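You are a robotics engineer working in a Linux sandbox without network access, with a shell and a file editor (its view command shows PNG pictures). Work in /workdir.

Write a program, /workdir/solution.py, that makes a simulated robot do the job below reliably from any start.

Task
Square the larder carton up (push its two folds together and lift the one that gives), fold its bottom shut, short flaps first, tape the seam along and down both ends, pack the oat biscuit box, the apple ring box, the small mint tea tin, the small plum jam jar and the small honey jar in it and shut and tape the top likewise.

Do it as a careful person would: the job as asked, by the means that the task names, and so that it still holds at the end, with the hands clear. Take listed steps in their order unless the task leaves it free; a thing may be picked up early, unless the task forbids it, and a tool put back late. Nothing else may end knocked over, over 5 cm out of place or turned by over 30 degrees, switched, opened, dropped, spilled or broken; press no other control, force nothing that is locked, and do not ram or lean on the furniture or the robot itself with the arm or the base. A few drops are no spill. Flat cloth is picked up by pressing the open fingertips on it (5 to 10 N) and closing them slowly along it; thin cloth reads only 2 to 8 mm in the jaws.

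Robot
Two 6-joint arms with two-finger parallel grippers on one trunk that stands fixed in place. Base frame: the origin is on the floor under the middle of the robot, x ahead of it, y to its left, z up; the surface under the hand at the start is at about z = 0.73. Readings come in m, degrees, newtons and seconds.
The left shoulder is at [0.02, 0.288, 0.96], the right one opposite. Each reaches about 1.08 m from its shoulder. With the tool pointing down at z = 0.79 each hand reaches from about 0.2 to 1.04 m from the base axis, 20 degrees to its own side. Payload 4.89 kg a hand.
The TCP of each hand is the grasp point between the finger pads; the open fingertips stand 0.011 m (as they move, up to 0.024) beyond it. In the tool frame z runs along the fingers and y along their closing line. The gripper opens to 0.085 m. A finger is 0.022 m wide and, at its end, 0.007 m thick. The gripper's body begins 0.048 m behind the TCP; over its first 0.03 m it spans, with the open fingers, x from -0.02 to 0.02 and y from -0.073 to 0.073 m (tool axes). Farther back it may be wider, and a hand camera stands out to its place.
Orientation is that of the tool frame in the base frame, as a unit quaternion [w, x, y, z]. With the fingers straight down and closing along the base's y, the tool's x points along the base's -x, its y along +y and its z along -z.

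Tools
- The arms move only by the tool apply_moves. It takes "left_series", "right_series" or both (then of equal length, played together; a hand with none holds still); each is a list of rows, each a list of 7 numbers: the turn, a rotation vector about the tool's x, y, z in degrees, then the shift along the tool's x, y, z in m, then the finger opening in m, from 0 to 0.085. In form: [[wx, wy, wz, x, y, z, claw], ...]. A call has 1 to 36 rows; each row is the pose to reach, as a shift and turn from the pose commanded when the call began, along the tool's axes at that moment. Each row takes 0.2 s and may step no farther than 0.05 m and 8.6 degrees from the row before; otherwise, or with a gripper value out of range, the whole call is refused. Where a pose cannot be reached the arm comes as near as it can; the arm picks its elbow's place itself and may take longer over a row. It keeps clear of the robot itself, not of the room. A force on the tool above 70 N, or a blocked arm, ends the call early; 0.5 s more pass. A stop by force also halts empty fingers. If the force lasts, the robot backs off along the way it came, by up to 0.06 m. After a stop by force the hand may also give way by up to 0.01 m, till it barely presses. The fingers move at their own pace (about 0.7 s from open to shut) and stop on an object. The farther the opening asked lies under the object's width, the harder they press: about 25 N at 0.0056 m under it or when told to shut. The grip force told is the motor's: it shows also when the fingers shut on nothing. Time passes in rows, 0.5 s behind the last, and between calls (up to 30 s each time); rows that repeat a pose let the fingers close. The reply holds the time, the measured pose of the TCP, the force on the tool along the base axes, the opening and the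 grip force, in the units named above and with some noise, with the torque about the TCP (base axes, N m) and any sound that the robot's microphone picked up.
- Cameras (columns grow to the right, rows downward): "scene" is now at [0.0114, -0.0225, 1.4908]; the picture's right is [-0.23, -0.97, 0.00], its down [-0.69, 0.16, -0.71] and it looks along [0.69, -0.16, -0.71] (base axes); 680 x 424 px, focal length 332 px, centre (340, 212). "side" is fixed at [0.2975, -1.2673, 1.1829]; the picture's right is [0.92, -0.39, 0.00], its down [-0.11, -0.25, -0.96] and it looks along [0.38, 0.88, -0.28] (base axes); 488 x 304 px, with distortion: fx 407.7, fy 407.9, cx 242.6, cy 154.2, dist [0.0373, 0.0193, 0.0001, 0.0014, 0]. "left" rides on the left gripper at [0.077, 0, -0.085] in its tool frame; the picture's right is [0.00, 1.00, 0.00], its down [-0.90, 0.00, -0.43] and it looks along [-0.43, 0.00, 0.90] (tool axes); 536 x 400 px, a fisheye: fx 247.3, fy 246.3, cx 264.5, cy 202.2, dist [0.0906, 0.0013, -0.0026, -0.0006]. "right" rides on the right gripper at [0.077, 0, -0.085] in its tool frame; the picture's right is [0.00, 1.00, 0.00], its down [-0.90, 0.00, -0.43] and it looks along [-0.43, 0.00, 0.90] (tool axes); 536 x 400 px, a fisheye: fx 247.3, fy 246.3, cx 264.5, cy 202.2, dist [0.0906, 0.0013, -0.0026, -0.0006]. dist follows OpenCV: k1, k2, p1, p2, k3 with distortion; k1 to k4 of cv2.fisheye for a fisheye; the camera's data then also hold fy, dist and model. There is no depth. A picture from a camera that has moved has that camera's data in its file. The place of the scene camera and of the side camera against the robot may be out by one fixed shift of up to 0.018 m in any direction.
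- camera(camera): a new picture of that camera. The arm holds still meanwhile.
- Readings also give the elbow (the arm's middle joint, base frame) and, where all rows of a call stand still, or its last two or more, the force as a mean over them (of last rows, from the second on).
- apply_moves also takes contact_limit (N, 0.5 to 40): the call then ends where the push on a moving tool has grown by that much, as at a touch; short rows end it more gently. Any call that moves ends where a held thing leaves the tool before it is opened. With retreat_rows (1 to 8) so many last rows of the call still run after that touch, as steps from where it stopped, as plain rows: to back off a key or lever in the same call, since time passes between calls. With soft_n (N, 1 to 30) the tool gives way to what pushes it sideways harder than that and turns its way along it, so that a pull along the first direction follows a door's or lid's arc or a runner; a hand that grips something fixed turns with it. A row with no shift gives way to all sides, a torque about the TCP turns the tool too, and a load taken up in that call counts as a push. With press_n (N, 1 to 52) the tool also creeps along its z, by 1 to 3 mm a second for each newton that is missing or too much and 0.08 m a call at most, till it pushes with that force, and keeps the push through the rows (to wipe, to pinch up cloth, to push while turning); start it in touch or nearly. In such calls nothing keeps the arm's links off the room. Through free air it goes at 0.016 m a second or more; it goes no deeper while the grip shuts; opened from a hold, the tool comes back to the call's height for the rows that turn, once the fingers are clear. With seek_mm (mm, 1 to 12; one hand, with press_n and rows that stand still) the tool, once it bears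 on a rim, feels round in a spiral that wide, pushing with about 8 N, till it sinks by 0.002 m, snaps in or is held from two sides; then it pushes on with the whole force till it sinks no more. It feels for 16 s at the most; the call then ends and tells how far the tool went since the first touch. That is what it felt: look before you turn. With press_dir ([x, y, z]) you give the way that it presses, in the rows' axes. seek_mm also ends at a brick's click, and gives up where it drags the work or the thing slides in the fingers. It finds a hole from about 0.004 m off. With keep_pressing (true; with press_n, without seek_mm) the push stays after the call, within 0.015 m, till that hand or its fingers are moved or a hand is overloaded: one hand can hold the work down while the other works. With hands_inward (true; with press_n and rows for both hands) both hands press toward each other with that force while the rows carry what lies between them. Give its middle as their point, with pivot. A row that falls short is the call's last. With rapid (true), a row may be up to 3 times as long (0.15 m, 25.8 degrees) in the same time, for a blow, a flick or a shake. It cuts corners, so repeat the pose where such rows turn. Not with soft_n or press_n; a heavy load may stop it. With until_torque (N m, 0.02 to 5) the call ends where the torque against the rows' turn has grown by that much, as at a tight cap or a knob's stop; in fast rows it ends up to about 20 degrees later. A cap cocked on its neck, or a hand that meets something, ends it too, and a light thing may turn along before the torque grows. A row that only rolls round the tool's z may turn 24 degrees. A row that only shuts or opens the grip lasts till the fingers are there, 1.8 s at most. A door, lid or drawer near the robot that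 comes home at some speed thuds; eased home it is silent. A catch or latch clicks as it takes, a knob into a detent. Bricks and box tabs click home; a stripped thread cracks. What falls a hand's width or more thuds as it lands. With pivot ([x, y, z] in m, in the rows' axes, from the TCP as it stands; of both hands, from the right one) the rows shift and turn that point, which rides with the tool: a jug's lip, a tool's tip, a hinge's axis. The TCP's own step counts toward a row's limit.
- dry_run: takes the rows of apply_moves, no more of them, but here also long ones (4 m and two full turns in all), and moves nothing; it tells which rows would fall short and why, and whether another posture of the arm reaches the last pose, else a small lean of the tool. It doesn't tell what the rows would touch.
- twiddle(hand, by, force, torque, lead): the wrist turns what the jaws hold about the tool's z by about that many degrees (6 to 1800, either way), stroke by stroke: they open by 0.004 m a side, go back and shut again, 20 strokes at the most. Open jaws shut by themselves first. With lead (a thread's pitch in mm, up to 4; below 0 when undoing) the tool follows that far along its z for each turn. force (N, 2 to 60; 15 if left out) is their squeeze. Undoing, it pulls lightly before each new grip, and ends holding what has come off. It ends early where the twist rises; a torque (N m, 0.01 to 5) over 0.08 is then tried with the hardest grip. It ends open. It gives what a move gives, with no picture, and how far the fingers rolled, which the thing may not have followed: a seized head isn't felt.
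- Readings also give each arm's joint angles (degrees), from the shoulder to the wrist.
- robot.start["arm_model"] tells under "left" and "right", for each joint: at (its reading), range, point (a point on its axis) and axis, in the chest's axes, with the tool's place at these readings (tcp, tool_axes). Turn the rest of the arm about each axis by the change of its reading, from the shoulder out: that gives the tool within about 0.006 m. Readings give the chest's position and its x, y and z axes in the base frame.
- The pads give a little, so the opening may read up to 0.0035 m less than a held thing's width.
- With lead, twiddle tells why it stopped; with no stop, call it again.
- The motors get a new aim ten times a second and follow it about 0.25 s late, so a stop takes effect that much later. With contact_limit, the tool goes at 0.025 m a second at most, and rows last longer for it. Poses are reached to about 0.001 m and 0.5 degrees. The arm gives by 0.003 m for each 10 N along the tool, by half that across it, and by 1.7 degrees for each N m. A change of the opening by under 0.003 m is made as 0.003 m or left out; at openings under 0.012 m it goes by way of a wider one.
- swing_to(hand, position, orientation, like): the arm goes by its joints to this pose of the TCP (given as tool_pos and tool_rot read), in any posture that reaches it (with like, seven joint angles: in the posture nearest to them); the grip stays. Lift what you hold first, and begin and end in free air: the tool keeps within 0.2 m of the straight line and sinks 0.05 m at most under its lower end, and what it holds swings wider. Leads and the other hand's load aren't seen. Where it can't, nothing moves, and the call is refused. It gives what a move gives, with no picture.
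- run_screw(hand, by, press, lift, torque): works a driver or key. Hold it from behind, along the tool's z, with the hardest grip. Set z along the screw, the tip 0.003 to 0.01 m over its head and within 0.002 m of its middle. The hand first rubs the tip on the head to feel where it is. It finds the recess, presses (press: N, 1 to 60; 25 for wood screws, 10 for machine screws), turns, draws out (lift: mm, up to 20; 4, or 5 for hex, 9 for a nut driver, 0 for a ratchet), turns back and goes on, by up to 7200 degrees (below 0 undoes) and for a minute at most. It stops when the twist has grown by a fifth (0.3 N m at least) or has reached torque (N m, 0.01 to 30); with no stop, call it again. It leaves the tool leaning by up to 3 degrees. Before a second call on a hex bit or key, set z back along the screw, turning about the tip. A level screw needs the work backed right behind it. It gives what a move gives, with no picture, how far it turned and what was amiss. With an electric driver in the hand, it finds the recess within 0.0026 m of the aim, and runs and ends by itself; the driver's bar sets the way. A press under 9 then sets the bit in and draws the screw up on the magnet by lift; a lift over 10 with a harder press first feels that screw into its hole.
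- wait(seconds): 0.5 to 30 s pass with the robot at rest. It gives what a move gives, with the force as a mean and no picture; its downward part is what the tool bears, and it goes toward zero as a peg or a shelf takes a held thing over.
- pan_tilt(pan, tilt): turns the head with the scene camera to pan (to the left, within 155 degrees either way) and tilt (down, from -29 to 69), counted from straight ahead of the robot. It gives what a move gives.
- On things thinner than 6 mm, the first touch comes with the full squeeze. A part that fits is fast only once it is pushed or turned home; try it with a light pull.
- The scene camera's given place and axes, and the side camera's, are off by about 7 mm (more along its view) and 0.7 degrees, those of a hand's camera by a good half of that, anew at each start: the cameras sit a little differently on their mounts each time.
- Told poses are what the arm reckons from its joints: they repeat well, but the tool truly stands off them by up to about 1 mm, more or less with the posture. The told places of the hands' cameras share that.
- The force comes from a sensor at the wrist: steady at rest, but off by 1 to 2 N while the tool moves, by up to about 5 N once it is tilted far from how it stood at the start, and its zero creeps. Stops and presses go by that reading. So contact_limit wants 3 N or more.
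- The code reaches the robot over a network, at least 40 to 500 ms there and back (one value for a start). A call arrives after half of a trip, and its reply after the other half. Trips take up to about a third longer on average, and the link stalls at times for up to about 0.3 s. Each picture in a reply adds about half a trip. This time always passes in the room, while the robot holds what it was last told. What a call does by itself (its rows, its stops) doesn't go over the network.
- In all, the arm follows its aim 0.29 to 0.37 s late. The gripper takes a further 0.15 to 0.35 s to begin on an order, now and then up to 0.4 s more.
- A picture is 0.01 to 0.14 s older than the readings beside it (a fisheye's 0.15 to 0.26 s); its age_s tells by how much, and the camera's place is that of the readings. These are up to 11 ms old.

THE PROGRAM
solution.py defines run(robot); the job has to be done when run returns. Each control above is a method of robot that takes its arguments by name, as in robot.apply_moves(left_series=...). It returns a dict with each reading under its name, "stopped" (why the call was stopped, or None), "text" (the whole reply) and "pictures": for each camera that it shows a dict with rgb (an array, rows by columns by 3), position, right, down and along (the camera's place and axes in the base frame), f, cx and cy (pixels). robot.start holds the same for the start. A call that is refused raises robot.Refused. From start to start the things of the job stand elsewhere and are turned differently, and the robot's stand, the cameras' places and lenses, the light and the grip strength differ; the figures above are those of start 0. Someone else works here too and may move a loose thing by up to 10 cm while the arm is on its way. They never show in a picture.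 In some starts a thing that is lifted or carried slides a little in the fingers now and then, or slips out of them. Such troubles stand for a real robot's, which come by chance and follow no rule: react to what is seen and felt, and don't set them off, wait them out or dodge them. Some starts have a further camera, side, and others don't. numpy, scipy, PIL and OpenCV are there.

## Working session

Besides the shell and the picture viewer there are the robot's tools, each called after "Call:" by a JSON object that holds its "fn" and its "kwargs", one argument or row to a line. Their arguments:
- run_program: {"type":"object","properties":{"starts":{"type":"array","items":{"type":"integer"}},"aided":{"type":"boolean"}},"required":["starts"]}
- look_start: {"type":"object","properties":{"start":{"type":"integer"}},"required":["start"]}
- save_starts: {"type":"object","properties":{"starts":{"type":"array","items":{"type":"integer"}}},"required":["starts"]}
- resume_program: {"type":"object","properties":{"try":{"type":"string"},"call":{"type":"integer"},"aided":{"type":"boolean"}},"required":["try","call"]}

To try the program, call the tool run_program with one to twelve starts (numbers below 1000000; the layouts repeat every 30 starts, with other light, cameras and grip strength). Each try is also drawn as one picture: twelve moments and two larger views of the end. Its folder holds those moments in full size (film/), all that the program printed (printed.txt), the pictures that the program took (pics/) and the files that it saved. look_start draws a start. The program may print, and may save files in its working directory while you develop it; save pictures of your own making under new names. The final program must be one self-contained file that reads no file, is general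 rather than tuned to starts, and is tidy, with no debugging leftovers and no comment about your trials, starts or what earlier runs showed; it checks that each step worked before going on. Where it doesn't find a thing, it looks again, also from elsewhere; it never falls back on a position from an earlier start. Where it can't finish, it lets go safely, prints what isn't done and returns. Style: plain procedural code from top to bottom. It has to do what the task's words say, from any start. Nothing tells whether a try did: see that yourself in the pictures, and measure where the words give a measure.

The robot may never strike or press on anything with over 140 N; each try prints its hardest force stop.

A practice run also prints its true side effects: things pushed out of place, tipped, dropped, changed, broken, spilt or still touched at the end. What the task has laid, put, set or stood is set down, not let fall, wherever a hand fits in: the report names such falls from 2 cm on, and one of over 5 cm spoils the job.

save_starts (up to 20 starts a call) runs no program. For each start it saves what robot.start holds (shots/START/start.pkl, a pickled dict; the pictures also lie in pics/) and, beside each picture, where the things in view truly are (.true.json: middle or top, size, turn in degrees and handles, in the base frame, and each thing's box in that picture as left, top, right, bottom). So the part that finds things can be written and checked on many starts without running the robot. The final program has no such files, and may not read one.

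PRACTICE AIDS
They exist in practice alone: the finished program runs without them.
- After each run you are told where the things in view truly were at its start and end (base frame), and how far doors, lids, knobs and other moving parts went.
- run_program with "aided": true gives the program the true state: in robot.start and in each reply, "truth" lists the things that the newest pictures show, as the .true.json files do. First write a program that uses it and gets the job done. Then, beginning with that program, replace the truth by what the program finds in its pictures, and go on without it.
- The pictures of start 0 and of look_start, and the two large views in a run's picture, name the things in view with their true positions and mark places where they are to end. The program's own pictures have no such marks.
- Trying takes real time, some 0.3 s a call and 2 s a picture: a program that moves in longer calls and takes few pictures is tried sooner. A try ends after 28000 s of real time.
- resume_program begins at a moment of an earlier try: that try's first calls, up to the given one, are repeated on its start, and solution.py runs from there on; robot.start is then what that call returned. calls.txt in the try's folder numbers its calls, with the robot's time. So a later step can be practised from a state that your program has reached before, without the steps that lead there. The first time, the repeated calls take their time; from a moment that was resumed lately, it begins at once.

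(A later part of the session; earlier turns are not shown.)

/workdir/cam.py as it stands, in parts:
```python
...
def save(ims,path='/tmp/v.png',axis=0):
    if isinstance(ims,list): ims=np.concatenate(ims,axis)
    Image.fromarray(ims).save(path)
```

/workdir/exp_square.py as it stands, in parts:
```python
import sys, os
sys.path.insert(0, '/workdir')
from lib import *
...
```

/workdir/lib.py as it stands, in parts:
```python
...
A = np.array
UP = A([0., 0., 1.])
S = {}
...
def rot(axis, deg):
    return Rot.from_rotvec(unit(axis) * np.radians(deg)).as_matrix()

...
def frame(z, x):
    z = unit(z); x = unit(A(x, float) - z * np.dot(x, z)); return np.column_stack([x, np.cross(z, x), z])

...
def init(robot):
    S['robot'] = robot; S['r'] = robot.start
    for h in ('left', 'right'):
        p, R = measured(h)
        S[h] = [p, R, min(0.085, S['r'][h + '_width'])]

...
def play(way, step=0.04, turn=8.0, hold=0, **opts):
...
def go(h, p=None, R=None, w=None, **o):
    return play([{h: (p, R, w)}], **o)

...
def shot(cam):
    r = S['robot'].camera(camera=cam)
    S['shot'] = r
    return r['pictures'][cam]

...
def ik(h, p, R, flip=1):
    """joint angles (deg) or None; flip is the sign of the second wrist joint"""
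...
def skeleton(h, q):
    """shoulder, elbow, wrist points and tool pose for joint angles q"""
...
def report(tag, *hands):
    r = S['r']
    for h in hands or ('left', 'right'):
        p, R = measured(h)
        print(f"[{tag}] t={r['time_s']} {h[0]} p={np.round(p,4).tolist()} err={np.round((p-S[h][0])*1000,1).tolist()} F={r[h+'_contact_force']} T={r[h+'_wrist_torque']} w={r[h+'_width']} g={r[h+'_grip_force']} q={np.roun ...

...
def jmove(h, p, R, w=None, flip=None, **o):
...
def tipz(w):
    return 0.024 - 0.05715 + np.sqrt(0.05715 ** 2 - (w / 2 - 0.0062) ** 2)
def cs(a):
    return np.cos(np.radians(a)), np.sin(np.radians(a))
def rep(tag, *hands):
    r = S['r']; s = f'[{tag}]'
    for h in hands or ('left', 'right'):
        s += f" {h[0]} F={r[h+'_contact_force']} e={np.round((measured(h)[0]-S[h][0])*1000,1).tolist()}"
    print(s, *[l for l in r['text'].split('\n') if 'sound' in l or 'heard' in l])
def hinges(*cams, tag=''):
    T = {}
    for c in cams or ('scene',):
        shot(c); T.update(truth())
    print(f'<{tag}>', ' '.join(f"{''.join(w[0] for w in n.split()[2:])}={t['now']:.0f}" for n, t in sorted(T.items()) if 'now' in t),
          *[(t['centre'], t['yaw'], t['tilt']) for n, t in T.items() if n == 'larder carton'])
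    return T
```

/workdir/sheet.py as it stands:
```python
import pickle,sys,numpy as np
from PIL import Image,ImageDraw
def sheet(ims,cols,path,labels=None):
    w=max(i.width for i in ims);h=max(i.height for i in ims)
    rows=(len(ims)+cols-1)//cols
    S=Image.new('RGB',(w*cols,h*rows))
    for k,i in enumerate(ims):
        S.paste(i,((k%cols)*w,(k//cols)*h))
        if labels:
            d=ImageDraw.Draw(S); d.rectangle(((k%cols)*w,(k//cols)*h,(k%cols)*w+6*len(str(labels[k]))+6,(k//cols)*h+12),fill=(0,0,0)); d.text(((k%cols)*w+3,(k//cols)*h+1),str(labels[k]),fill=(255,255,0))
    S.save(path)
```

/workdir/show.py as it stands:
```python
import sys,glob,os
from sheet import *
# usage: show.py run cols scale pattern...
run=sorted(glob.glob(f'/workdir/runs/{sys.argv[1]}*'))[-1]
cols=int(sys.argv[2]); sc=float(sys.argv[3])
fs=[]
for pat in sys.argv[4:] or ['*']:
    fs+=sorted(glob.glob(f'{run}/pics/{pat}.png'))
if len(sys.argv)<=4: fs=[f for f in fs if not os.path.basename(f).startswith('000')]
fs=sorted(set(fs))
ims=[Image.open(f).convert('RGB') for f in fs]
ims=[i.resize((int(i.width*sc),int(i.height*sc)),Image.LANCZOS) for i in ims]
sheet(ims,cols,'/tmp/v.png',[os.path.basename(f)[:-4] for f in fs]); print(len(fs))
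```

```bash
cd /workdir; cat > solution.py <<'E'
import sys, os
sys.path.insert(0, '/workdir')
from lib import *

def force(h): return A(S['r'][h + '_contact_force'])
def run(robot):
    init(robot)
    C = rot(UP, -90); ex, ey = C[:, 0], C[:, 1]
    P = A([0.645, -0.194, 0.885]); R0 = frame(ey, ex)
    jmove('right', P - 0.08 * ey + 0.05 * UP, R0, 0.04)
    play([{'right': (P - 0.07 * ey, R0, 0.04)}, {'right': (P, R0, 0.04)}], step=0.015, hold=1); rep('at')
    go('right', w=0.0, hold=3); rep('pinch'); hinges()
    E = A([0.8665, -0.184, 0.73]); E1 = A([0.70 - 0.078, -0.184, 0.73])
    def state(t, up):
        G = rot(ex, -90 * t)
        return {'right': (E + t * (E1 - E) + UP * up + G @ (P - E), G @ R0, 0.0)}
    play([state(0, 0.05)], step=0.01, hold=2); rep('lift'); hinges()
    play([state(t, 0.05) for t in np.linspace(0, 1, 16)], step=0.02, hold=2); rep('turned'); hinges()
    play([state(1, 0.0)], step=0.005, hold=2); rep('down'); hinges()
    go('right', w=0.03, hold=3); go('right', S['right'][0] + UP * 0.09); T = hinges()
    print(T['larder carton back wall'], T['larder carton left wall'])
    M1 = A([0.70, -0.189, 0]); w = 0.04
    def tool(inw, v, beta):
        c, s = cs(beta); return frame(c * inw + s * v, -s * inw + c * v)
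    def flap(f, back=0, beta=60, r=0.05):
        out = {}
        for h, sgn in (('left', 1), ('right', -1)):
            inw = sgn * ex; R = tool(inw, -UP, beta); c, s = cs(f); n = -c * inw + s * UP
            tip = A([M1[0], M1[1], 0.902]) - 0.11 * inw + r * (s * inw + c * UP) + n * (0.0034 + 0.011 * abs(R[:, 0] @ n) + back)
            out[h] = (tip - tipz(w) * R[:, 2], R, w)
        return out
    for h in ('left', 'right'):
        p, R, _ = flap(0, 0.04)[h]
        print(ik(h, p + UP * 0.08, R).round()); jmove(h, p + UP * 0.08, R, w)
    play([flap(0, 0.04), flap(0, 0.005)], step=0.02, hold=2); rep('at flaps'); f0 = 0
    for f, b in ((20, None), (45, 0), (90, 40), (110, 60), (125, 70)):
        play([flap(x) for x in np.linspace(f0, f, 8)], step=0.006, hold=2); rep(f); hinges(); f0 = f
        if b is not None:
            play([flap(x) for x in np.linspace(f0, b, 8)], step=0.01, hold=2); rep(b); hinges(); f0 = b
    play([{h: (S[h][0] + UP * 0.1, None, None) for h in ('left', 'right')}]); hinges()
E
python3 - <<'E'
from lib import *
C = rot(UP, -90); ex, ey = C[:, 0], C[:, 1]
P = A([0.645, -0.194, 0.885])
for sx in (1,-1):
    R0 = frame(ey, sx*ex)
    E = A([0.8665, -0.184, 0.73]); E1 = A([0.70 - 0.078, -0.184, 0.73])
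    print(ik('right',P-0.08*ey,R0).round())
    for t in np.linspace(0,1,5):
        G=rot(ex,-90*t); q=ik('right',E + t * (E1 - E) + G @ (P - E), G @ R0); k=skeleton('right',q); print(q.round(),k['w1'].round(3),k['W'].round(3))
E
```

```text
[ 18.  60. 127. 277. 108. -90.]
[ 14.  59. 117. 267. 104. -90.] [ 0.434 -0.317  0.785] [ 0.403 -0.194  0.885]
[ 13.  32. 125. 224. 102. -85.] [ 0.427 -0.327  0.959] [ 0.436 -0.194  1.051]
[ 11.  19. 113. 177.  98. -82.] [ 0.48  -0.332  1.097] [ 0.526 -0.194  1.167]
[  9.  24.  92. 138.  93. -82.] [ 0.577 -0.334  1.18 ] [ 0.649 -0.194  1.218]
[  7.  38.  67. 105.  90. -83.] [ 0.694 -0.333  1.194] [ 0.777 -0.194  1.194]
[ 18.  60. 127. 277. 108.  90.]
[ 14.  59. 117. 267. 104.  90.] [ 0.434 -0.317  0.785] [ 0.403 -0.194  0.885]
[ 13.  32. 125. 224. 102.  95.] [ 0.427 -0.327  0.959] [ 0.436 -0.194  1.051]
[ 11.  19. 113. 177.  98.  98.] [ 0.48  -0.332  1.097] [ 0.526 -0.194  1.167]
[  9.  24.  92. 138.  93.  98.] [ 0.577 -0.334  1.18 ] [ 0.649 -0.194  1.218]
[  7.  38.  67. 105.  90.  97.] [ 0.694 -0.333  1.194] [ 0.777 -0.194  1.194]
```

```bash
cd /workdir; python3 - <<'E'
s=open('solution.py').read()
s=s.replace("""    jmove('right', P - 0.08 * ey + 0.05 * UP, R0, 0.04)
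    play([{'right': (P - 0.07 * ey, R0, 0.04)}, {'right': (P, R0, 0.04)}], step=0.015, hold=1); rep('at')""",
"""    R1 = rot(ex, -20) @ R0
    jmove('right', P - 0.07 * ey + 0.06 * UP, R1, 0.05)
    play([{'right': (P - 0.07 * ey, R1, 0.05)}, {'right': (P, R1, 0.05)}], step=0.015, hold=1); rep('at')""")
s=s.replace("G @ (P - E), G @ R0, 0.0)}","G @ (P - E), rot(ex, -20 - 70 * t) @ R0, 0.0)}")
open('solution.py','w').write(s)
E
```

```text
(no output)
```

Call:
{"fn": "resume_program", "kwargs": {
  "try": "020_start6",
  "call": 27,
  "aided": true
}}

```text
start 6: the program ran to its end; ended at 126 s after 36 calls; force stops 0; side effects: none; picture: runs/022_start6/film.png
truly, at the start (base frame, m): larder carton middle [0.74, -0.135, 0.732], turned -90.0 degrees; oat biscuit box middle [0.851, 0.246, 0.761], turned 142.0 degrees; larder carton inside top [0.695, -0.135, 0.808], turned -90.0 degrees; apple ring box middle [0.813, 0.161, 0.765], turned 142.0 degrees; small mint tea tin middle [0.933, 0.182, 0.774], turned 142.0 degrees; small plum jam jar middle [0.977, 0.261, 0.771], turned 142.0 degrees; small honey jar middle [0.901, 0.32, 0.771], turned 142.0 degrees; larder carton back bottom flap middle [0.651, -0.285, 0.741], turned to 0.0 degrees (shut 90.0, open 0.0); larder carton right bottom flap middle [0.655, -0.32, 0.734], turned to -0.0 degrees (shut 90.0, open 0.0); larder carton front bottom flap middle [0.651, -0.135, 0.732], turned to 0.0 degrees (shut 90.0, open 0.0); larder carton left bottom flap middle [0.655, -0.1, 0.738], turned to 0.0 degrees (shut 90.0, open 0.0); larder carton back wall middle [0.74, -0.285, 0.741], turned to 178.0 degrees (shut 90.0, open 0.0); larder carton left wall middle [0.74, -0.1, 0.738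], turned to 2.0 degrees (shut 90.0, open 0.0); larder carton back top flap middle [0.829, -0.285, 0.741], turned to 0.0 degrees (shut 90.0, open 0.0); larder carton front top flap middle [0.829, -0.135, 0.732], turned to 0.0 degrees (shut 90.0, open 0.0); larder carton left top flap middle [0.825, -0.1, 0.738], turned to 0.0 degrees (shut 90.0, open 0.0)
truly, at the end (base frame, m): larder carton middle [0.764, -0.137, 0.732], turned -100.0 degrees; oat biscuit box middle [0.851, 0.246, 0.761], turned 142.0 degrees; apple ring box middle [0.813, 0.161, 0.765], turned 142.0 degrees; small mint tea tin middle [0.933, 0.182, 0.774], turned 142.0 degrees; small plum jam jar middle [0.977, 0.261, 0.771], turned 142.0 degrees; small honey jar middle [0.901, 0.32, 0.771], turned 142.0 degrees; larder carton back bottom flap middle [0.676, -0.131, 0.879], turned to 9.1 degrees (shut 90.0, open 0.0); larder carton back wall middle [0.763, -0.147, 0.885], turned to 93.8 degrees (shut 90.0, open 0.0); larder carton back top flap middle [0.85, -0.163, 0.885], turned to 0.0 degrees (shut 90.0, open 0.0); larder carton right wall middle [0.743, -0.252, 0.808], turned to 86.2 degrees (shut 90.0, open 0.0); larder carton right bottom flap middle [0.66, -0.237, 0.808], turned to -0.0 degrees (shut 90.0, open 0.0); larder carton left bottom flap middle [0.7, -0.017, 0.809], turned to 0.0 degrees (shut 90.0, open 0.0); larder carton left wall middle [0.784, -0.032, 0.809], turned to 86.2 degrees (shut 90.0, open 0.0); larder carton right top flap middle [0.827, -0.267, 0.808], turned to -0.0 degrees (shut 90.0, open 0.0); larder carton left top flap middle [0.867, -0.047, 0.809], turned to 0.0 degrees (shut 90.0, open 0.0); larder carton front bottom flap middle [0.677, -0.121, 0.733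], turned to 1.3 degrees (shut 90.0, open 0.0)
truly, parts that move: larder carton back bottom flap turns from 90 (shut) to 0 (open) degrees: 0 at the start, 0 to 23.6 on the way, 9.1 at the end; larder carton right bottom flap turns from 90 (shut) to 0 (open) degrees: -0 at the start, -0 to -0 on the way, -0 at the end; larder carton front bottom flap turns from 90 (shut) to 0 (open) degrees: 0 at the start, 0 to 1.3 on the way, 1.3 at the end; larder carton left bottom flap turns from 90 (shut) to 0 (open) degrees: 0 at the start, 0 to 0 on the way, 0 at the end; larder carton back wall turns from 90 (shut) to 0 (open) degrees: 178 at the start, 93.1 to 178 on the way, 93.8 at the end; larder carton left wall turns from 90 (shut) to 0 (open) degrees: 2 at the start, 2 to 86.9 on the way, 86.2 at the end; larder carton back top flap turns from 90 (shut) to 0 (open) degrees: 0 at the start, 0 to 0 on the way, 0 at the end; larder carton front top flap turns from 90 (shut) to 0 (open) degrees: 0 at the start, 0 to 0 on the way, 0 at the end
bf=1 lbf=0 ltf=0 lw=86 rbf=-0 rtf=-0 rw=86 ([0.764, -0.137, 0.732], -100.0, 0)
<> bbf=9 btf=0 bw=94 fbf=1 lbf=0 ltf=0 lw=86 rbf=-0 rtf=-0 rw=86 ([0.764, -0.137, 0.732], -100.0, 0)
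{'name': 'larder carton back wall', 'centre': [0.763, -0.147, 0.885], 'moves': 'turns', 'axis': [-0.98, 0.18, 0.0], 'pivot': [0.743, -0.255, 0.883], 'now': 93.8, 'shut_open': [90.0, 0.0]} {'name': 'larder carton left wall', 'centre': [0.784, -0.032, 0.809], 'moves': 'turns', 'axis': [-0.98, 0.18, 0.0], 'pivot': [0.783, -0.039, 0.883], 'now': 86.2, 'shut_open': [90.0, 0.0]}
[ 15.  31.  71. 110.  61. -72.]
[ -18.   20.   82.   92.   62. -110.]
[at flaps] l F=[0.9, 0.6, 0.0] e=[-0.1, 0.0, -0.0] r F=[-0.1, -1.1, 0.5] e=[0.0, -0.1, -0.3]
[20] l F=[0.9, 0.3, 0.1] e=[-0.1, 0.1, -0.1] r F=[-0.1, -0.4, 0.4] e=[-0.7, 0.1, 0.3]
<> bbf=9 btf=0 bw=94 fbf=1 lbf=0 ltf=0 lw=86 rbf=-0 rtf=-0 rw=86 ([0.764, -0.137, 0.732], -100.0, 0)
[45] l F=[0.8, 0.5, 0.3] e=[0.0, 0.3, -0.1] r F=[-0.7, -0.7, 0.6] e=[-0.4, 0.1, 0.1]
<> bbf=9 btf=0 bw=94 fbf=1 lbf=0 ltf=0 lw=86 rbf=-0 rtf=-0 rw=86 ([0.764, -0.137, 0.732], -100.0, 0)
[0] l F=[0.6, 0.1, 0.2] e=[-0.2, 0.2, -0.0] r F=[-0.3, -0.2, 0.0] e=[0.1, 0.3, 0.1]
<> bbf=9 btf=0 bw=94 fbf=1 lbf=0 ltf=0 lw=86 rbf=-0 rtf=-0 rw=86 ([0.764, -0.137, 0.732], -100.0, 0)
[90] l F=[0.8, 0.2, 0.8] e=[-0.5, 0.5, 0.3] r F=[0.0, -0.4, 0.7] e=[-0.7, 0.2, -0.3]
<> bbf=9 btf=0 bw=94 fbf=1 lbf=0 ltf=0 lw=86 rbf=-0 rtf=-0 rw=86 ([0.764, -0.137, 0.732], -100.0, 0)
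[40] l F=[0.6, 0.0, 0.1] e=[0.0, -0.2, 0.3] r F=[-0.2, -0.4, 0.4] e=[-0.4, 0.4, 0.1]
<> bbf=9 btf=0 bw=94 fbf=1 lbf=0 ltf=0 lw=86 rbf=-0 rtf=-0 rw=86 ([0.764, -0.137, 0.732], -100.0, 0)
[110] l F=[0.9, 0.4, 0.6] e=[-0.1, 0.2, -0.1] r F=[0.5, -0.7, 0.7] e=[-0.5, 0.2, 0.1]
<> bbf=9 btf=0 bw=94 fbf=1 lbf=0 ltf=0 lw=86 rbf=-0 rtf=-0 rw=86 ([0.764, -0.137, 0.732], -100.0, 0)
[60] l F=[0.2, 0.1, 0.0] e=[-0.3, -0.3, 0.1] r F=[0.4, 0.3, 0.4] e=[-0.7, 0.1, -0.2]
<> bbf=9 btf=0 bw=94 fbf=1 lbf=0 ltf=0 lw=86 rbf=-0 rtf=-0 rw=86 ([0.764, -0.137, 0.732], -100.0, 0)
[125] l F=[1.2, -1.6, 12.6] e=[0.7, -0.2, 7.2] r F=[-0.4, -0.3, 3.3] e=[-0.8, 0.2, 1.3]
<> bbf=9 btf=0 bw=93 fbf=1 lbf=0 ltf=0 lw=87 rbf=-0 rtf=-0 rw=87 ([0.764, -0.137, 0.732], -100.0, 0)
[70] l F=[0.5, 0.3, 0.4] e=[-0.6, 0.3, 0.6] r F=[-0.3, -0.6, 0.2] e=[-0.7, -0.3, -0.1]
<> bbf=9 btf=0 bw=94 fbf=1 lbf=0 ltf=0 lw=86 rbf=-0 rtf=-0 rw=86 ([0.764, -0.137, 0.732], -100.0, 0)
<> bbf=9 btf=0 bw=94 fbf=1 lbf=0 ltf=0 lw=86 rbf=-0 rtf=-0 rw=86 ([0.764, -0.137, 0.732], -100.0, 0)
```

```bash
cd /workdir; head -12 runs/022_start6/printed.txt | cut -c1-220; python3 show.py 022 3 0.6 '*scene' >/dev/null; ls runs/022_start6/pics | head -8; python3 - <<'E'
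from PIL import Image
import glob
fs=sorted(glob.glob('/workdir/runs/022_start6/pics/*scene.png'))[:6]
ims=[Image.open(f).crop((250,60,600,330)) for f in fs]
W=Image.new('RGB',(1050,540))
for i,m in enumerate(ims): W.paste(m,(i%3*350,i//3*270))
W.save('/tmp/v.png')
E
```

```text
[at] l F=[1.1, 0.2, 0.1] e=[-0.2, 0.1, 0.2] r F=[-3.0, 0.3, 1.4] e=[-2.3, -0.2, 2.7]
[pinch] l F=[0.8, 0.1, 0.1] e=[-0.2, 0.1, 0.1] r F=[-0.9, 0.3, 0.8] e=[-1.6, -0.6, 2.0]
<> bbf=20 btf=0 bw=94 fbf=1 lbf=0 ltf=0 lw=86 rbf=-0 rtf=-0 rw=86 ([0.764, -0.137, 0.732], -100.0, 1)
[lift] l F=[0.6, 0.1, -0.1] e=[-0.1, 0.0, 0.0] r F=[0.6, 0.8, -4.7] e=[-1.3, -0.2, 0.7]
<> bbf=9 btf=0 bw=94 fbf=1 lbf=0 ltf=0 lw=86 rbf=-0 rtf=-0 rw=86 ([0.764, -0.137, 0.732], -100.0, 0)
[turned] l F=[1.0, -0.1, -0.1] e=[0.0, 0.2, 0.0] r F=[0.0, -0.2, 0.6] e=[-0.4, 0.3, -0.2]
<> bbf=9 btf=0 bw=94 fbf=1 lbf=0 ltf=0 lw=86 rbf=-0 rtf=-0 rw=86 ([0.764, -0.137, 0.732], -100.0, 0)
[down] l F=[0.7, 0.0, -0.2] e=[-0.1, 0.1, 0.0] r F=[0.2, -0.1, 0.6] e=[-0.6, 0.4, 0.0]
<> bbf=9 btf=0 bw=94 fbf=1 lbf=0 ltf=0 lw=86 rbf=-0 rtf=-0 rw=86 ([0.764, -0.137, 0.732], -100.0, 0)
<> bbf=9 btf=0 bw=94 fbf=1 lbf=0 ltf=0 lw=86 rbf=-0 rtf=-0 rw=86 ([0.764, -0.137, 0.732], -100.0, 0)
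{'name': 'larder carton back wall', 'centre': [0.763, -0.147, 0.885], 'moves': 'turns', 'axis': [-0.98, 0.18, 0.0], 'pivot': [0.743, -0.255, 0.883], 'now': 93.8, 'shut_open': [90.0, 0.0]} {'name': 'larder carton left wal
[ 15.  31.  71. 110.  61. -72.]
038_scene.json
038_scene.png
043_scene.json
043_scene.png
045_scene.json
045_scene.png
047_scene.json
047_scene.png
```

View /tmp/v.png

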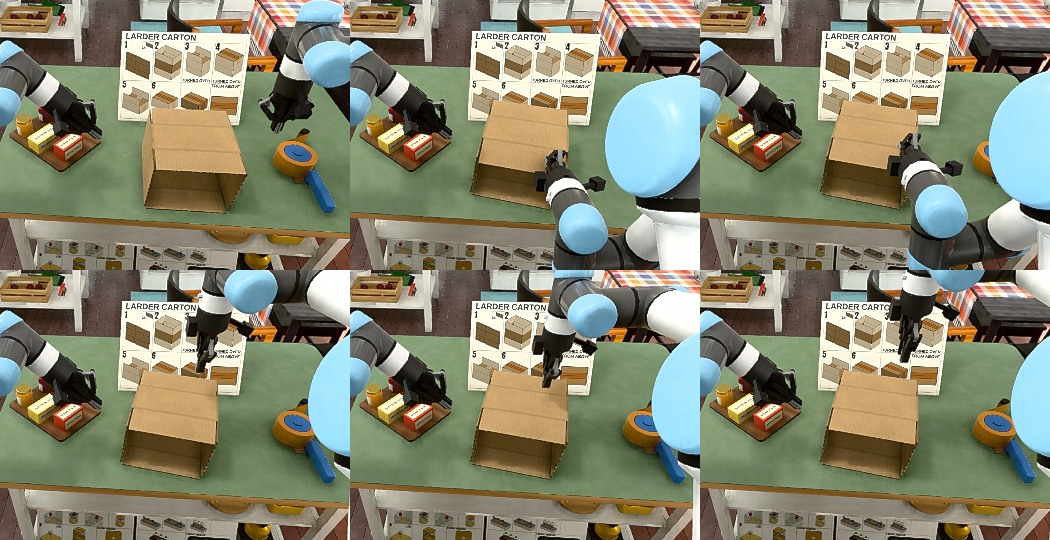

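```bash
cd /workdir; cat runs/022_start6/calls.txt | sed -n 26,36p | cut -c1-260; ls runs/022_start6/film; python3 - <<'E'
from PIL import Image
import glob
fs=sorted(glob.glob('/workdir/runs/022_start6/film/*.png'))[5:8]
print([Image.open(f).size for f in fs])
ims=[Image.open(f).crop((300,110,560,330)).resize((520,440),Image.LANCZOS) for f in fs]
ims.append(Image.open('/workdir/runs/022_start6/pics/043_scene.png').crop((380,160,510,270)).resize((520,440),Image.LANCZOS))
W=Image.new('RGB',(1040,880))
for i,m in enumerate(ims): W.paste(m,(i%2*520,i//2*440))
W.save('/tmp/v.png')
E
```

```text
26 56.8 s apply_moves
27 56.9 s camera
28 61.5 s apply_moves
29 64.4 s apply_moves
30 66.6 s apply_moves
31 66.8 s camera
32 69.2 s apply_moves
33 69.3 s camera
34 74.3 s apply_moves
35 74.5 s camera
36 77.9 s apply_moves
00_57s.png
01_64s.png
02_69s.png
03_78s.png
04_88s.png
05_93s.png
06_97s.png
07_105s.png
08_108s.png
09_116s.png
10_124s.png
11_126s.png
[(640, 400), (640, 400), (640, 400)]
```

View /tmp/v.png

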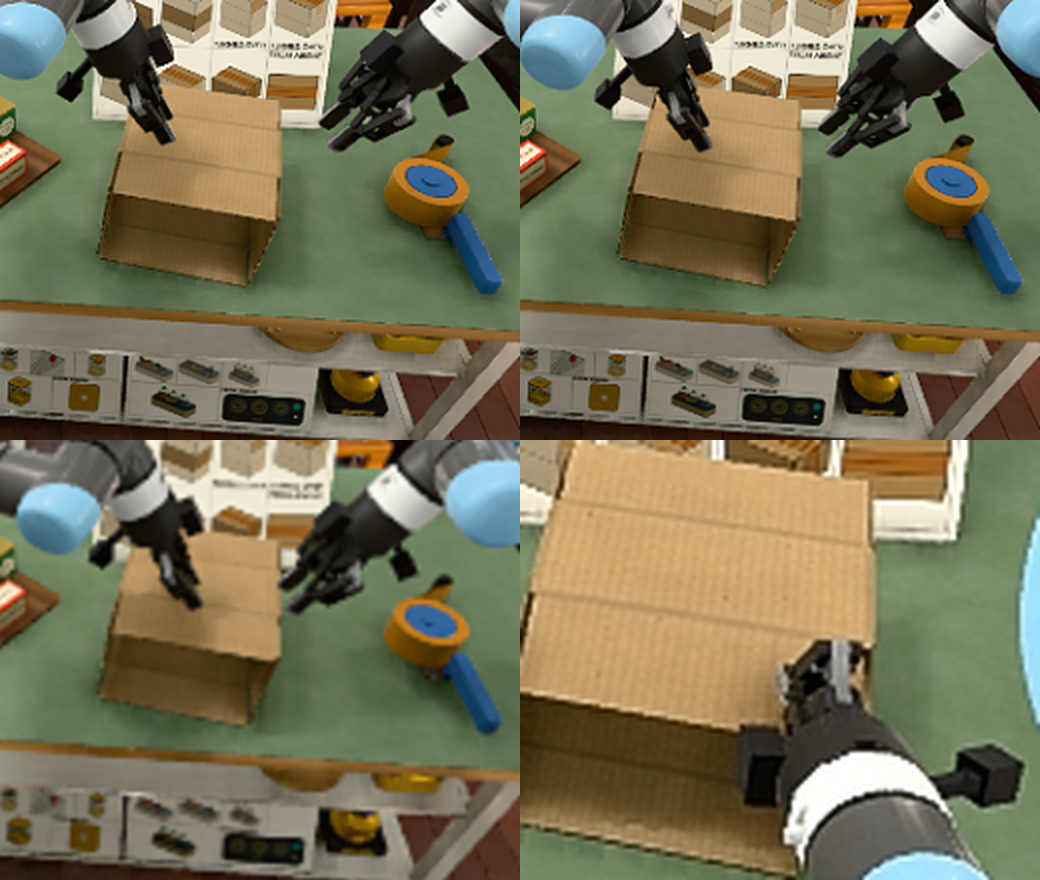

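```bash
cd /workdir; python3 - <<'E'
from PIL import Image
import glob
fs=sorted(glob.glob('/workdir/runs/022_start6/film/*.png'))[0:2]
ims=[Image.open(f).crop((300,110,560,330)).resize((520,440),Image.LANCZOS) for f in fs]
W=Image.new('RGB',(1040,440))
for i,m in enumerate(ims): W.paste(m,(i%2*520,i//2*440))
W.save('/tmp/v.png')
E
```

```text
(no output)
```

View /tmp/v.png

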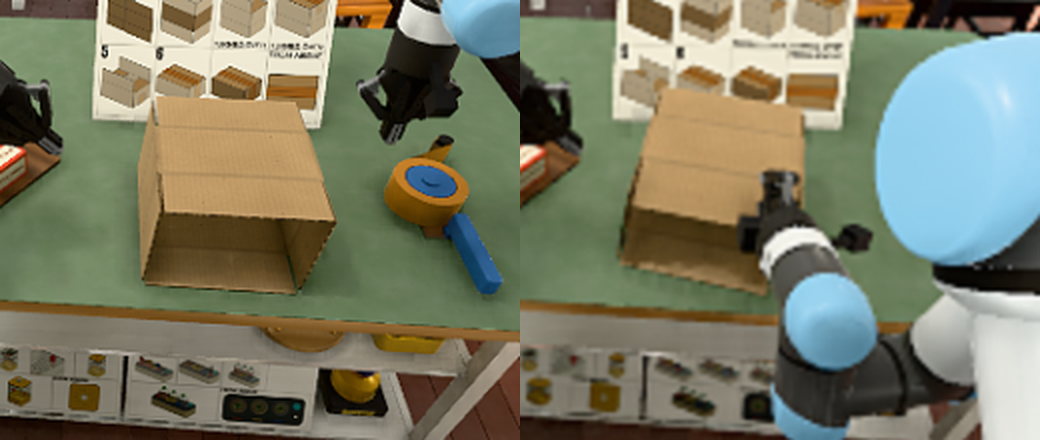

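```bash
cd /workdir; python3 - <<'E'
s=open('solution.py').read()
s=s.replace("""    jmove('right', P - 0.07 * ey + 0.06 * UP, R1, 0.05)
    play([{'right': (P - 0.07 * ey, R1, 0.05)}, {'right': (P, R1, 0.05)}], step=0.015, hold=1); rep('at')""",
"""    go('right', S['right'][0] + 0.2 * UP); go('left', S['left'][0] + 0.15 * UP)
    jmove('right', P - 0.08 * ey + 0.12 * UP, R1, 0.05)
    go('right', P - 0.08 * ey, hold=1); hinges(); shot('right')
    play([{'right': (P, R1, 0.05)}], step=0.015, hold=1); rep('at'); hinges(); shot('right')""")
s=s.replace("    print(T['larder carton back wall'], T['larder carton left wall'])\n","    if T['larder carton']['tilt'] < 60: return\n")
open('solution.py','w').write(s)
E
```

```text
(no output)
```

Call:
{"fn": "resume_program", "kwargs": {
  "try": "020_start6",
  "call": 27,
  "aided": true
}}

```text
start 6: the program ran to its end; ended at 131 s after 43 calls; force stops 0; side effects: none; picture: runs/023_start6/film.png
truly, at the start (base frame, m): larder carton middle [0.74, -0.135, 0.732], turned -90.0 degrees; oat biscuit box middle [0.851, 0.246, 0.761], turned 142.0 degrees; larder carton inside top [0.695, -0.135, 0.808], turned -90.0 degrees; apple ring box middle [0.813, 0.161, 0.765], turned 142.0 degrees; small mint tea tin middle [0.933, 0.182, 0.774], turned 142.0 degrees; small plum jam jar middle [0.977, 0.261, 0.771], turned 142.0 degrees; small honey jar middle [0.901, 0.32, 0.771], turned 142.0 degrees; larder carton back bottom flap middle [0.651, -0.285, 0.741], turned to 0.0 degrees (shut 90.0, open 0.0); larder carton right bottom flap middle [0.655, -0.32, 0.734], turned to -0.0 degrees (shut 90.0, open 0.0); larder carton front bottom flap middle [0.651, -0.135, 0.732], turned to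 0.0 degrees (shut 90.0, open 0.0); larder carton left bottom flap middle [0.655, -0.1, 0.738], turned to 0.0 degrees (shut 90.0, open 0.0); larder carton back wall middle [0.74, -0.285, 0.741], turned to 178.0 degrees (shut 90.0, open 0.0); larder carton left wall middle [0.74, -0.1, 0.738], turned to 2.0 degrees (shut 90.0, open 0.0); larder carton back top flap middle [0.829, -0.285, 0.741], turned to 0.0 degrees (shut 90.0, open 0.0); larder carton front top flap middle [0.829, -0.135, 0.732], turned to 0.0 degrees (shut 90.0, open 0.0); larder carton left top flap middle [0.825, -0.1, 0.738], turned to 0.0 degrees (shut 90.0, open 0.0)
truly, at the end (base frame, m): larder carton middle [0.624, -0.189, 0.856], turned -90.0 degrees; oat biscuit box middle [0.851, 0.246, 0.761], turned 142.0 degrees; larder carton inside top [0.701, -0.189, 0.901], turned -90.0 degrees; apple ring box middle [0.813, 0.161, 0.765], turned 142.0 degrees; small mint tea tin middle [0.933, 0.182, 0.774], turned 142.0 degrees; small plum jam jar middle [0.977, 0.261, 0.771], turned 142.0 degrees; small honey jar middle [0.901, 0.32, 0.771], turned 142.0 degrees; larder carton left bottom flap middle [0.7, -0.112, 0.919], turned to 65.7 degrees (shut 90.0, open 0.0); larder carton right bottom flap middle [0.701, -0.266, 0.919], turned to 65.3 degrees (shut 90.0, open 0.0); larder carton front bottom flap middle [0.624, -0.189, 0.945], turned to 0.9 degrees (shut 90.0, open 0.0); larder carton back bottom flap middle [0.779, -0.189, 0.945], turned to -1.7 degrees (shut 90.0, open 0.0); larder carton left wall middle [0.7, -0.077, 0.856], turned to 89.7 degrees (shut 90.0, open 0.0); larder carton right wall middle [0.701, -0.301, 0.856], turned to 89.7 degrees (shut 90.0, open 0.0); larder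 carton back wall middle [0.777, -0.189, 0.856], turned to 90.3 degrees (shut 90.0, open 0.0); larder carton left top flap middle [0.7, -0.077, 0.772], turned to -0.0 degrees (shut 90.0, open 0.0); larder carton right top flap middle [0.701, -0.301, 0.772], turned to 0.0 degrees (shut 90.0, open 0.0)
truly, parts that move: larder carton back bottom flap turns from 90 (shut) to 0 (open) degrees: 0 at the start, -12.5 to 0 on the way, -1.7 at the end; larder carton right bottom flap turns from 90 (shut) to 0 (open) degrees: -0 at the start, -0 to 119.9 on the way, 65.3 at the end; larder carton front bottom flap turns from 90 (shut) to 0 (open) degrees: 0 at the start, 0 to 0.9 on the way, 0.9 at the end; larder carton left bottom flap turns from 90 (shut) to 0 (open) degrees: 0 at the start, 0 to 120.9 on the way, 65.7 at the end; larder carton back wall turns from 90 (shut) to 0 (open) degrees: 178 at the start, 89.7 to 178 on the way, 90.3 at the end; larder carton left wall turns from 90 (shut) to 0 (open) degrees: 2 at the start, 2 to 90.3 on the way, 89.7 at the end; larder carton back top flap turns from 90 (shut) to 0 (open) degrees: 0 at the start, 0 to 0.1 on the way, 0.1 at the end; larder carton front top flap turns from 90 (shut) to 0 (open) degrees: 0 at the start, 0 to 0 on the way, 0 at the end
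1] r F=[0.9, 1.0, -5.1] e=[-0.5, 0.2, 0.3]
<> bbf=-6 btf=0 bw=95 fbf=1 lbf=0 lw=85 rbf=-0 rtf=-0 rw=85 ([0.699, -0.181, 0.76], -90.0, 14)
[turned] l F=[0.7, 0.1, -0.1] e=[-0.3, 0.1, 0.2] r F=[0.0, -0.4, 0.2] e=[-0.8, 0.2, -0.4]
<> bbf=-5 btf=0 bw=95 fbf=1 lbf=0 lw=85 rbf=-0 rtf=-0 rw=85 ([0.629, -0.182, 0.892], -90.0, 85)
[down] l F=[0.8, 0.3, 0.2] e=[-0.4, 0.1, 0.2] r F=[1.0, -0.1, 2.0] e=[-0.7, 0.5, 0.7]
<> bbf=-0 btf=0 bw=95 fbf=1 lbf=0 lw=85 rbf=-0 rtf=-0 rw=85 ([0.624, -0.18, 0.857], -90.0, 90)
<> bbf=-2 btf=0 bw=95 fbf=1 lbf=0 lw=85 rbf=-0 rtf=-0 rw=85 ([0.623, -0.181, 0.856], -90.0, 90)
[ 15.  31.  71. 110.  61. -72.]
[ -18.   20.   82.   92.   62. -110.]
[at flaps] l F=[0.7, 0.3, 0.5] e=[-0.4, -0.3, -0.1] r F=[-0.4, -0.5, 0.3] e=[0.1, 0.3, -0.3]
[20] l F=[0.4, 5.1, -0.3] e=[0.4, 1.6, 0.1] r F=[0.1, -6.3, 0.1] e=[-0.6, -1.3, 0.4]
<> bbf=-2 bw=90 fbf=1 lbf=20 ltf=0 lw=90 rbf=20 rtf=-0 rw=90 ([0.623, -0.19, 0.86], -90.0, 90)
[45] l F=[0.5, 4.4, 1.4] e=[0.3, 1.2, 1.0] r F=[0.7, -4.7, 1.4] e=[-0.6, -1.0, 1.0]
<> bbf=-2 bw=90 fbf=1 lbf=43 ltf=-0 lw=90 rbf=44 rtf=0 rw=90 ([0.624, -0.19, 0.856], -90.0, 90)
[0] l F=[0.5, 0.1, 0.6] e=[-0.4, 0.0, 0.1] r F=[0.2, 0.1, 0.8] e=[-0.5, 0.2, -0.2]
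<> bbf=-2 bw=90 fbf=1 lbf=20 ltf=-0 lw=90 rbf=21 rtf=0 rw=90 ([0.624, -0.19, 0.856], -90.0, 90)
[90] l F=[0.0, 2.9, 5.0] e=[0.5, 0.8, 2.2] r F=[0.6, -3.6, 5.0] e=[-0.5, -0.7, 2.1]
<> bbf=-2 bw=90 fbf=1 lbf=86 ltf=-0 lw=90 rbf=85 rtf=0 rw=90 ([0.624, -0.189, 0.856], -90.0, 90)
[40] l F=[1.0, 0.1, 0.3] e=[-0.2, -0.2, -0.3] r F=[-0.7, -0.7, 0.1] e=[-0.5, 0.0, -0.5]
<> bbf=-2 bw=90 fbf=1 lbf=45 ltf=-0 lw=90 rbf=44 rtf=0 rw=90 ([0.624, -0.189, 0.856], -90.0, 90)
[110] l F=[0.6, 1.0, 4.4] e=[0.1, 0.2, 2.3] r F=[0.2, -1.1, 5.6] e=[-0.5, 0.1, 1.1]
<> bbf=-2 bw=90 fbf=1 lbf=106 ltf=-0 lw=90 rbf=106 rtf=0 rw=90 ([0.624, -0.189, 0.856], -90.0, 90)
[60] l F=[0.4, 0.3, 0.8] e=[-0.3, -0.4, 0.1] r F=[0.0, -0.5, 0.0] e=[0.0, 0.5, -0.1]
<> bbf=-2 bw=90 fbf=1 lbf=60 ltf=-0 lw=90 rbf=60 rtf=0 rw=90 ([0.624, -0.189, 0.856], -90.0, 90)
[125] l F=[0.5, 0.4, 3.8] e=[-0.7, -0.3, 1.7] r F=[0.1, -1.2, 4.0] e=[-0.9, 0.8, 1.5]
<> bbf=-2 bw=90 fbf=1 lbf=121 ltf=-0 lw=90 rbf=120 rtf=0 rw=90 ([0.624, -0.189, 0.856], -90.0, 90)
[70] l F=[0.0, 0.2, 0.3] e=[-0.4, -0.4, 0.2] r F=[-0.1, -0.4, 0.8] e=[-0.2, 0.3, -0.1]
<> bbf=-2 bw=90 fbf=1 lbf=70 ltf=-0 lw=90 rbf=70 rtf=0 rw=90 ([0.624, -0.189, 0.856], -90.0, 90)
<> bbf=-2 bw=90 fbf=1 lbf=66 ltf=-0 lw=90 rbf=65 rtf=0 rw=90 ([0.624, -0.189, 0.856], -90.0, 90)
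```

```bash
cd /workdir; cp solution.py exp_stand.py
tail -2 runs/023_start6/calls.txt; cat > solution.py <<'E'
import sys, os
sys.path.insert(0, '/workdir')
from lib import *

def force(h): return A(S['r'][h + '_contact_force'])
def run(robot):
    init(robot)
    C = rot(UP, -90); ex, ey = C[:, 0], C[:, 1]
    M1 = A([0.701, -0.189, 0]); w = 0.04
    def tool(inw, v, beta):
        c, s = cs(beta); return frame(c * inw + s * v, -s * inw + c * v)
    def flap(f, back=0, beta=60, r=0.05):
        out = {}
        for h, sgn in (('left', 1), ('right', -1)):
            inw = sgn * ex; R = tool(inw, -UP, np.interp(f, [100, 135], [beta, 72])); c, s = cs(f); n = -c * inw + s * UP
            tip = A([M1[0], M1[1], 0.902]) - 0.11 * inw + r * (s * inw + c * UP) + n * (0.0034 + 0.011 * abs(R[:, 0] @ n) + back)
            out[h] = (tip - tipz(w) * R[:, 2], R, w)
        return out
    play([flap(60)])
    play([flap(x) for x in np.linspace(60, 125, 8)], step=0.008, hold=2); rep(125); hinges()
    robot.wait(seconds=20); S['r'] = robot.wait(seconds=1); rep('waited'); hinges()
    play([flap(x) for x in np.linspace(125, 60, 8)], step=0.01, hold=2); hinges()
    play([flap(x) for x in np.linspace(60, 140, 10)], step=0.008, hold=2); rep(140); hinges()
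    play([flap(x) for x in np.linspace(140, 60, 8)], step=0.01, hold=2); hinges()
    play([{h: (S[h][0] + UP * 0.1, None, None) for h in ('left', 'right')}])
    def long(f, back=0, up=0, beta=55, r=0.055):
        out = {}
        for h, sgn in (('left', 1), ('right', -1)):
            inw = sgn * ey; R = frame(cs(beta)[0] * sgn * ex - cs(beta)[1] * UP, -inw); c, s = cs(f); n = -c * inw + s * UP
            pt = A([M1[0], M1[1], 0.906 + up]) - 0.075 * inw - sgn * 0.012 * ex + r * (s * inw + c * UP) + n * (0.0034 + back)
            out[h] = (pt + 0.011 * R[:, 0] + 0.007 * R[:, 1] * np.sign(R[2, 1]) - 0.0235 * R[:, 2], R, 0.0)
        return out
    for h in ('left', 'right'):
        p, R, _ = long(0, 0.02, 0.09)[h]
        print(ik(h, p, R).round()); jmove(h, p, R, 0.0)
    play([long(0, 0.02), long(0, 0.004)], step=0.02, hold=2); rep('at flaps'); f0 = 0
    for f in (15, 35, 60, 80, 90, 95):
        play([long(x) for x in np.linspace(f0, f, 6)], step=0.005, hold=2); rep(f); hinges(); f0 = f
    shot('side')
    play([long(x) for x in np.linspace(f0, 35, 8)], step=0.01, hold=2); hinges()
    play([long(35, 0, 0.1)]); hinges(); shot('side')
E
```

```text
69 131.1 s apply_moves
70 131.2 s camera
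```

Call:
{"fn": "resume_program", "kwargs": {
  "try": "023_start6",
  "call": 70,
  "aided": true
}}

```text
start 6: the program ran to its end; ended at 205 s after 35 calls; force stops 5, the hardest at 85 N; side effects: none; picture: runs/024_start6/film.png
truly, at the start (base frame, m): larder carton middle [0.74, -0.135, 0.732], turned -90.0 degrees; oat biscuit box middle [0.851, 0.246, 0.761], turned 142.0 degrees; larder carton inside top [0.695, -0.135, 0.808], turned -90.0 degrees; apple ring box middle [0.813, 0.161, 0.765], turned 142.0 degrees; small mint tea tin middle [0.933, 0.182, 0.774], turned 142.0 degrees; small plum jam jar middle [0.977, 0.261, 0.771], turned 142.0 degrees; small honey jar middle [0.901, 0.32, 0.771], turned 142.0 degrees; larder carton back bottom flap middle [0.651, -0.285, 0.741], turned to 0.0 degrees (shut 90.0, open 0.0); larder carton right bottom flap middle [0.655, -0.32, 0.734], turned to -0.0 degrees (shut 90.0, open 0.0); larder carton front bottom flap middle [0.651, -0.135, 0.732], turned to 0.0 degrees (shut 90.0, open 0.0); larder carton left bottom flap middle [0.655, -0.1, 0.738], turned to 0.0 degrees (shut 90.0, open 0.0); larder carton back wall middle [0.74, -0.285, 0.741], turned to 178.0 degrees (shut 90.0, open 0.0); larder carton left wall middle [0.74, -0.1, 0.738], turned to 2.0 degrees (shut 90.0, open 0.0); larder carton back top flap middle [0.829, -0.285, 0.741], turned to 0.0 degrees (shut 90.0, open 0.0); larder carton front top flap middle [0.829, -0.135, 0.732], turned to 0.0 degrees (shut 90.0, open 0.0); larder carton left top flap middle [0.825, -0.1, 0.738], turned to 0.0 degrees (shut 90.0, open 0.0)
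truly, at the end (base frame, m): larder carton middle [0.626, -0.187, 0.944], turned -93.0 degrees; oat biscuit box middle [0.851, 0.246, 0.761], turned 142.0 degrees; larder carton inside top [0.701, -0.19, 0.991], turned -93.0 degrees; apple ring box middle [0.813, 0.161, 0.765], turned 142.0 degrees; small mint tea tin middle [0.933, 0.182, 0.774], turned 142.0 degrees; small plum jam jar middle [0.977, 0.261, 0.771], turned 142.0 degrees; small honey jar middle [0.901, 0.32, 0.771], turned 142.0 degrees; larder carton back bottom flap middle [0.76, -0.193, 1.032], turned to 26.6 degrees (shut 90.0, open 0.0); larder carton front bottom flap middle [0.641, -0.188, 1.03], turned to 26.6 degrees (shut 90.0, open 0.0); larder carton left bottom flap middle [0.705, -0.116, 0.997], turned to 83.5 degrees (shut 90.0, open 0.0); larder carton right bottom flap middle [0.698, -0.264, 0.997], turned to 83.6 degrees (shut 90.0, open 0.0); larder carton back wall middle [0.779, -0.194, 0.948], turned to 90.1 degrees (shut 90.0, open 0.0); larder carton left wall middle [0.708, -0.078, 0.946], turned to 89.9 degrees (shut 90.0, open 0.0); larder carton right wall middle [0.697, -0.302, 0.946], turned to 89.9 degrees (shut 90.0, open 0.0); larder carton back top flap middle [0.78, -0.194, 0.859], turned to 1.4 degrees (shut 90.0, open 0.0); larder carton front top flap middle [0.628, -0.186, 0.856], turned to 0.2 degrees (shut 90.0, open 0.0)
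truly, parts that move: larder carton back bottom flap turns from 90 (shut) to 0 (open) degrees: 0 at the start, -12.5 to 26.6 on the way, 26.6 at the end; larder carton right bottom flap turns from 90 (shut) to 0 (open) degrees: -0 at the start, -0 to 134.3 on the way, 83.6 at the end; larder carton front bottom flap turns from 90 (shut) to 0 (open) degrees: 0 at the start, 0 to 26.6 on the way, 26.6 at the end; larder carton left bottom flap turns from 90 (shut) to 0 (open) degrees: 0 at the start, 0 to 136 on the way, 83.5 at the end; larder carton back wall turns from 90 (shut) to 0 (open) degrees: 178 at the start, 89.7 to 178 on the way, 90.1 at the end; larder carton left wall turns from 90 (shut) to 0 (open) degrees: 2 at the start, 2 to 90.3 on the way, 89.9 at the end; larder carton back top flap turns from 90 (shut) to 0 (open) degrees: 0 at the start, 0 to 2.5 on the way, 1.4 at the end; larder carton front top flap turns from 90 (shut) to 0 (open) degrees: 0 at the start, -0.2 to 2.6 on the way, 0.2 at the end
0] e=[0.0, 1.4, 0.9]
<> bbf=-2 bw=90 fbf=1 lbf=136 ltf=-0 lw=90 rbf=134 rtf=0 rw=90 ([0.624, -0.189, 0.856], -90.0, 90)
<> bbf=-2 bw=90 fbf=1 lbf=78 ltf=-0 lw=90 rbf=77 rtf=0 rw=90 ([0.624, -0.189, 0.856], -90.0, 90)
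[ 29.  29.  74. 122.  60.  34.]
[ -5.  36.  57.  90.  55. 174.]
[at flaps] l F=[0.2, -0.4, 0.6] e=[-0.3, -0.2, 0.2] r F=[-0.2, -0.5, 0.3] e=[0.1, 0.3, -0.1]
[15] l F=[-7.3, 1.7, 2.8] e=[-2.4, -0.5, 0.5] r F=[7.1, -1.1, 0.2] e=[1.3, 0.3, 0.1]
<> bbf=12 btf=0 bw=90 fbf=12 ftf=1 lbf=78 lw=90 rbf=77 rw=90 ([0.624, -0.19, 0.856], -90.0, 90)
[35] l F=[-56.1, 10.6, 18.3] e=[-17.5, -1.8, 7.0] r F=[56.6, -4.7, 2.8] e=[14.3, -3.7, 6.3]
<> bbf=14 btf=0 bw=90 fbf=14 ftf=3 lbf=78 lw=90 rbf=78 rw=90 ([0.623, -0.191, 0.856], -91.0, 90)
stopped: stopped in row 4 (left hand): the force on the tool passed its limit at 81 N (the readings are from after the stop); the commanded pose is now the measured one
[60] l F=[-7.2, 2.1, 4.8] e=[0.0, 0.0, 0.0] r F=[8.2, 0.1, 1.6] e=[0.0, 0.0, 0.0]
<> bbf=14 btf=1 bw=90 fbf=14 ftf=2 lbf=79 lw=90 rbf=79 rw=90 ([0.624, -0.191, 0.856], -91.0, 90)
stopped: stopped in row 7 (left hand): the force on the tool passed its limit at 84 N (the readings are from after the stop); the commanded pose is now the measured one
[80] l F=[-7.4, 1.9, 5.6] e=[0.0, 0.0, 0.0] r F=[8.7, 0.6, 3.1] e=[0.0, 0.0, 0.0]
<> bbf=15 btf=1 bw=90 fbf=15 ftf=2 lbf=79 lw=90 rbf=80 rw=90 ([0.624, -0.193, 0.856], -91.0, 90)
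stopped: stopped in row 8 (left hand): the force on the tool passed its limit at 83 N (the readings are from after the stop); the commanded pose is now the measured one
[90] l F=[-7.6, 1.8, 5.6] e=[0.0, 0.0, 0.0] r F=[8.5, 0.6, 2.9] e=[0.0, 0.0, 0.0]
<> bbf=17 btf=1 bw=90 fbf=17 ftf=2 lbf=80 lw=90 rbf=80 rw=90 ([0.624, -0.193, 0.856], -91.0, 90)
stopped: stopped in row 8 (left hand): the force on the tool passed its limit at 81 N (the readings are from after the stop); the commanded pose is now the measured one
[95] l F=[-6.9, 1.8, 5.0] e=[0.0, 0.0, 0.0] r F=[7.7, 0.9, 2.2] e=[0.0, 0.0, 0.0]
<> bbf=19 btf=2 bw=90 fbf=19 ftf=0 lbf=81 lw=90 rbf=81 rw=90 ([0.626, -0.194, 0.856], -91.0, 90)
stopped: stopped in row 5 (left hand): the force on the tool passed its limit at 85 N (the readings are from after the stop); the commanded pose is now the measured one
<> bbf=21 btf=2 bw=90 fbf=21 ftf=-0 lbf=82 lw=90 rbf=82 rw=90 ([0.627, -0.194, 0.856], -92.0, 90)
<> bbf=26 btf=1 bw=90 fbf=26 ftf=0 lbf=83 lw=90 rbf=83 rw=90 ([0.627, -0.189, 0.948], -91.0, 88)
```

```bash
cd /workdir; head -8 runs/024_start6/printed.txt | cut -c1-200; cat runs/024_start6/calls.txt | sed -n 70,106p | tr '\n' ';'; python3 - <<'E'
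from PIL import Image
import glob
fs=sorted(glob.glob('/workdir/runs/024_start6/pics/*scene.png'))
print(len(fs))
fs=[fs[i] for i in (5,6,7,10,12,13)]
ims=[Image.open(f).crop((300,100,520,300)).resize((440,400),Image.LANCZOS) for f in fs]
W=Image.new('RGB',(1320,800))
for i,m in enumerate(ims): W.paste(m,(i%3*440,i//3*400))
W.save('/tmp/v.png')
E
```

```text
[125] l F=[2.2, -1.1, 4.2] e=[-0.4, 0.2, 1.4] r F=[0.2, -0.8, 4.4] e=[-0.1, 0.4, 0.9]
<> bbf=-2 bw=90 fbf=1 lbf=121 ltf=-0 lw=90 rbf=120 rtf=0 rw=90 ([0.624, -0.189, 0.856], -90.0, 90)
[waited] l F=[1.4, -1.0, 3.7] e=[-0.5, 0.3, 1.3] r F=[0.2, -0.5, 3.8] e=[-0.1, 0.5, 0.8]
<> bbf=-2 bw=90 fbf=1 lbf=122 ltf=-0 lw=90 rbf=120 rtf=0 rw=90 ([0.624, -0.189, 0.856], -90.0, 90)
<> bbf=-2 bw=90 fbf=1 lbf=73 ltf=-0 lw=90 rbf=72 rtf=0 rw=90 ([0.624, -0.189, 0.856], -90.0, 90)
[140] l F=[0.3, -1.1, 4.1] e=[-0.3, -0.4, 0.9] r F=[0.1, 0.3, 4.0] e=[0.0, 1.4, 0.9]
<> bbf=-2 bw=90 fbf=1 lbf=136 ltf=-0 lw=90 rbf=134 rtf=0 rw=90 ([0.624, -0.189, 0.856], -90.0, 90)
<> bbf=-2 bw=90 fbf=1 lbf=78 ltf=-0 lw=90 rbf=77 rtf=0 rw=90 ([0.624, -0.189, 0.856], -90.0, 90)
70 131.2 s camera;71 132.8 s apply_moves;72 135.7 s apply_moves;73 135.8 s camera;74 156.6 s wait;75 158.3 s wait;76 158.5 s camera;77 161.4 s apply_moves;78 161.6 s camera;79 165.0 s apply_moves;80 165.1 s camera;81 168.1 s apply_moves;82 168.3 s camera;83 169.8 s apply_moves;84 173.7 s apply_moves;85 181.8 s apply_moves;86 183.5 s apply_moves;87 186.0 s apply_moves;88 188.4 s apply_moves;89 188.6 s camera;90 191.2 s apply_moves;91 191.3 s camera;92 192.8 s apply_moves;93 193.0 s camera;94 195.2 s apply_moves;95 195.4 s camera;96 197.6 s apply_moves;97 197.8 s camera;98 200.0 s apply_moves;99 200.2 s camera;100 200.4 s camera;101 202.2 s apply_moves;102 202.4 s camera;103 204.3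 s apply_moves;104 204.5 s camera;105 204.8 s camera;14
```

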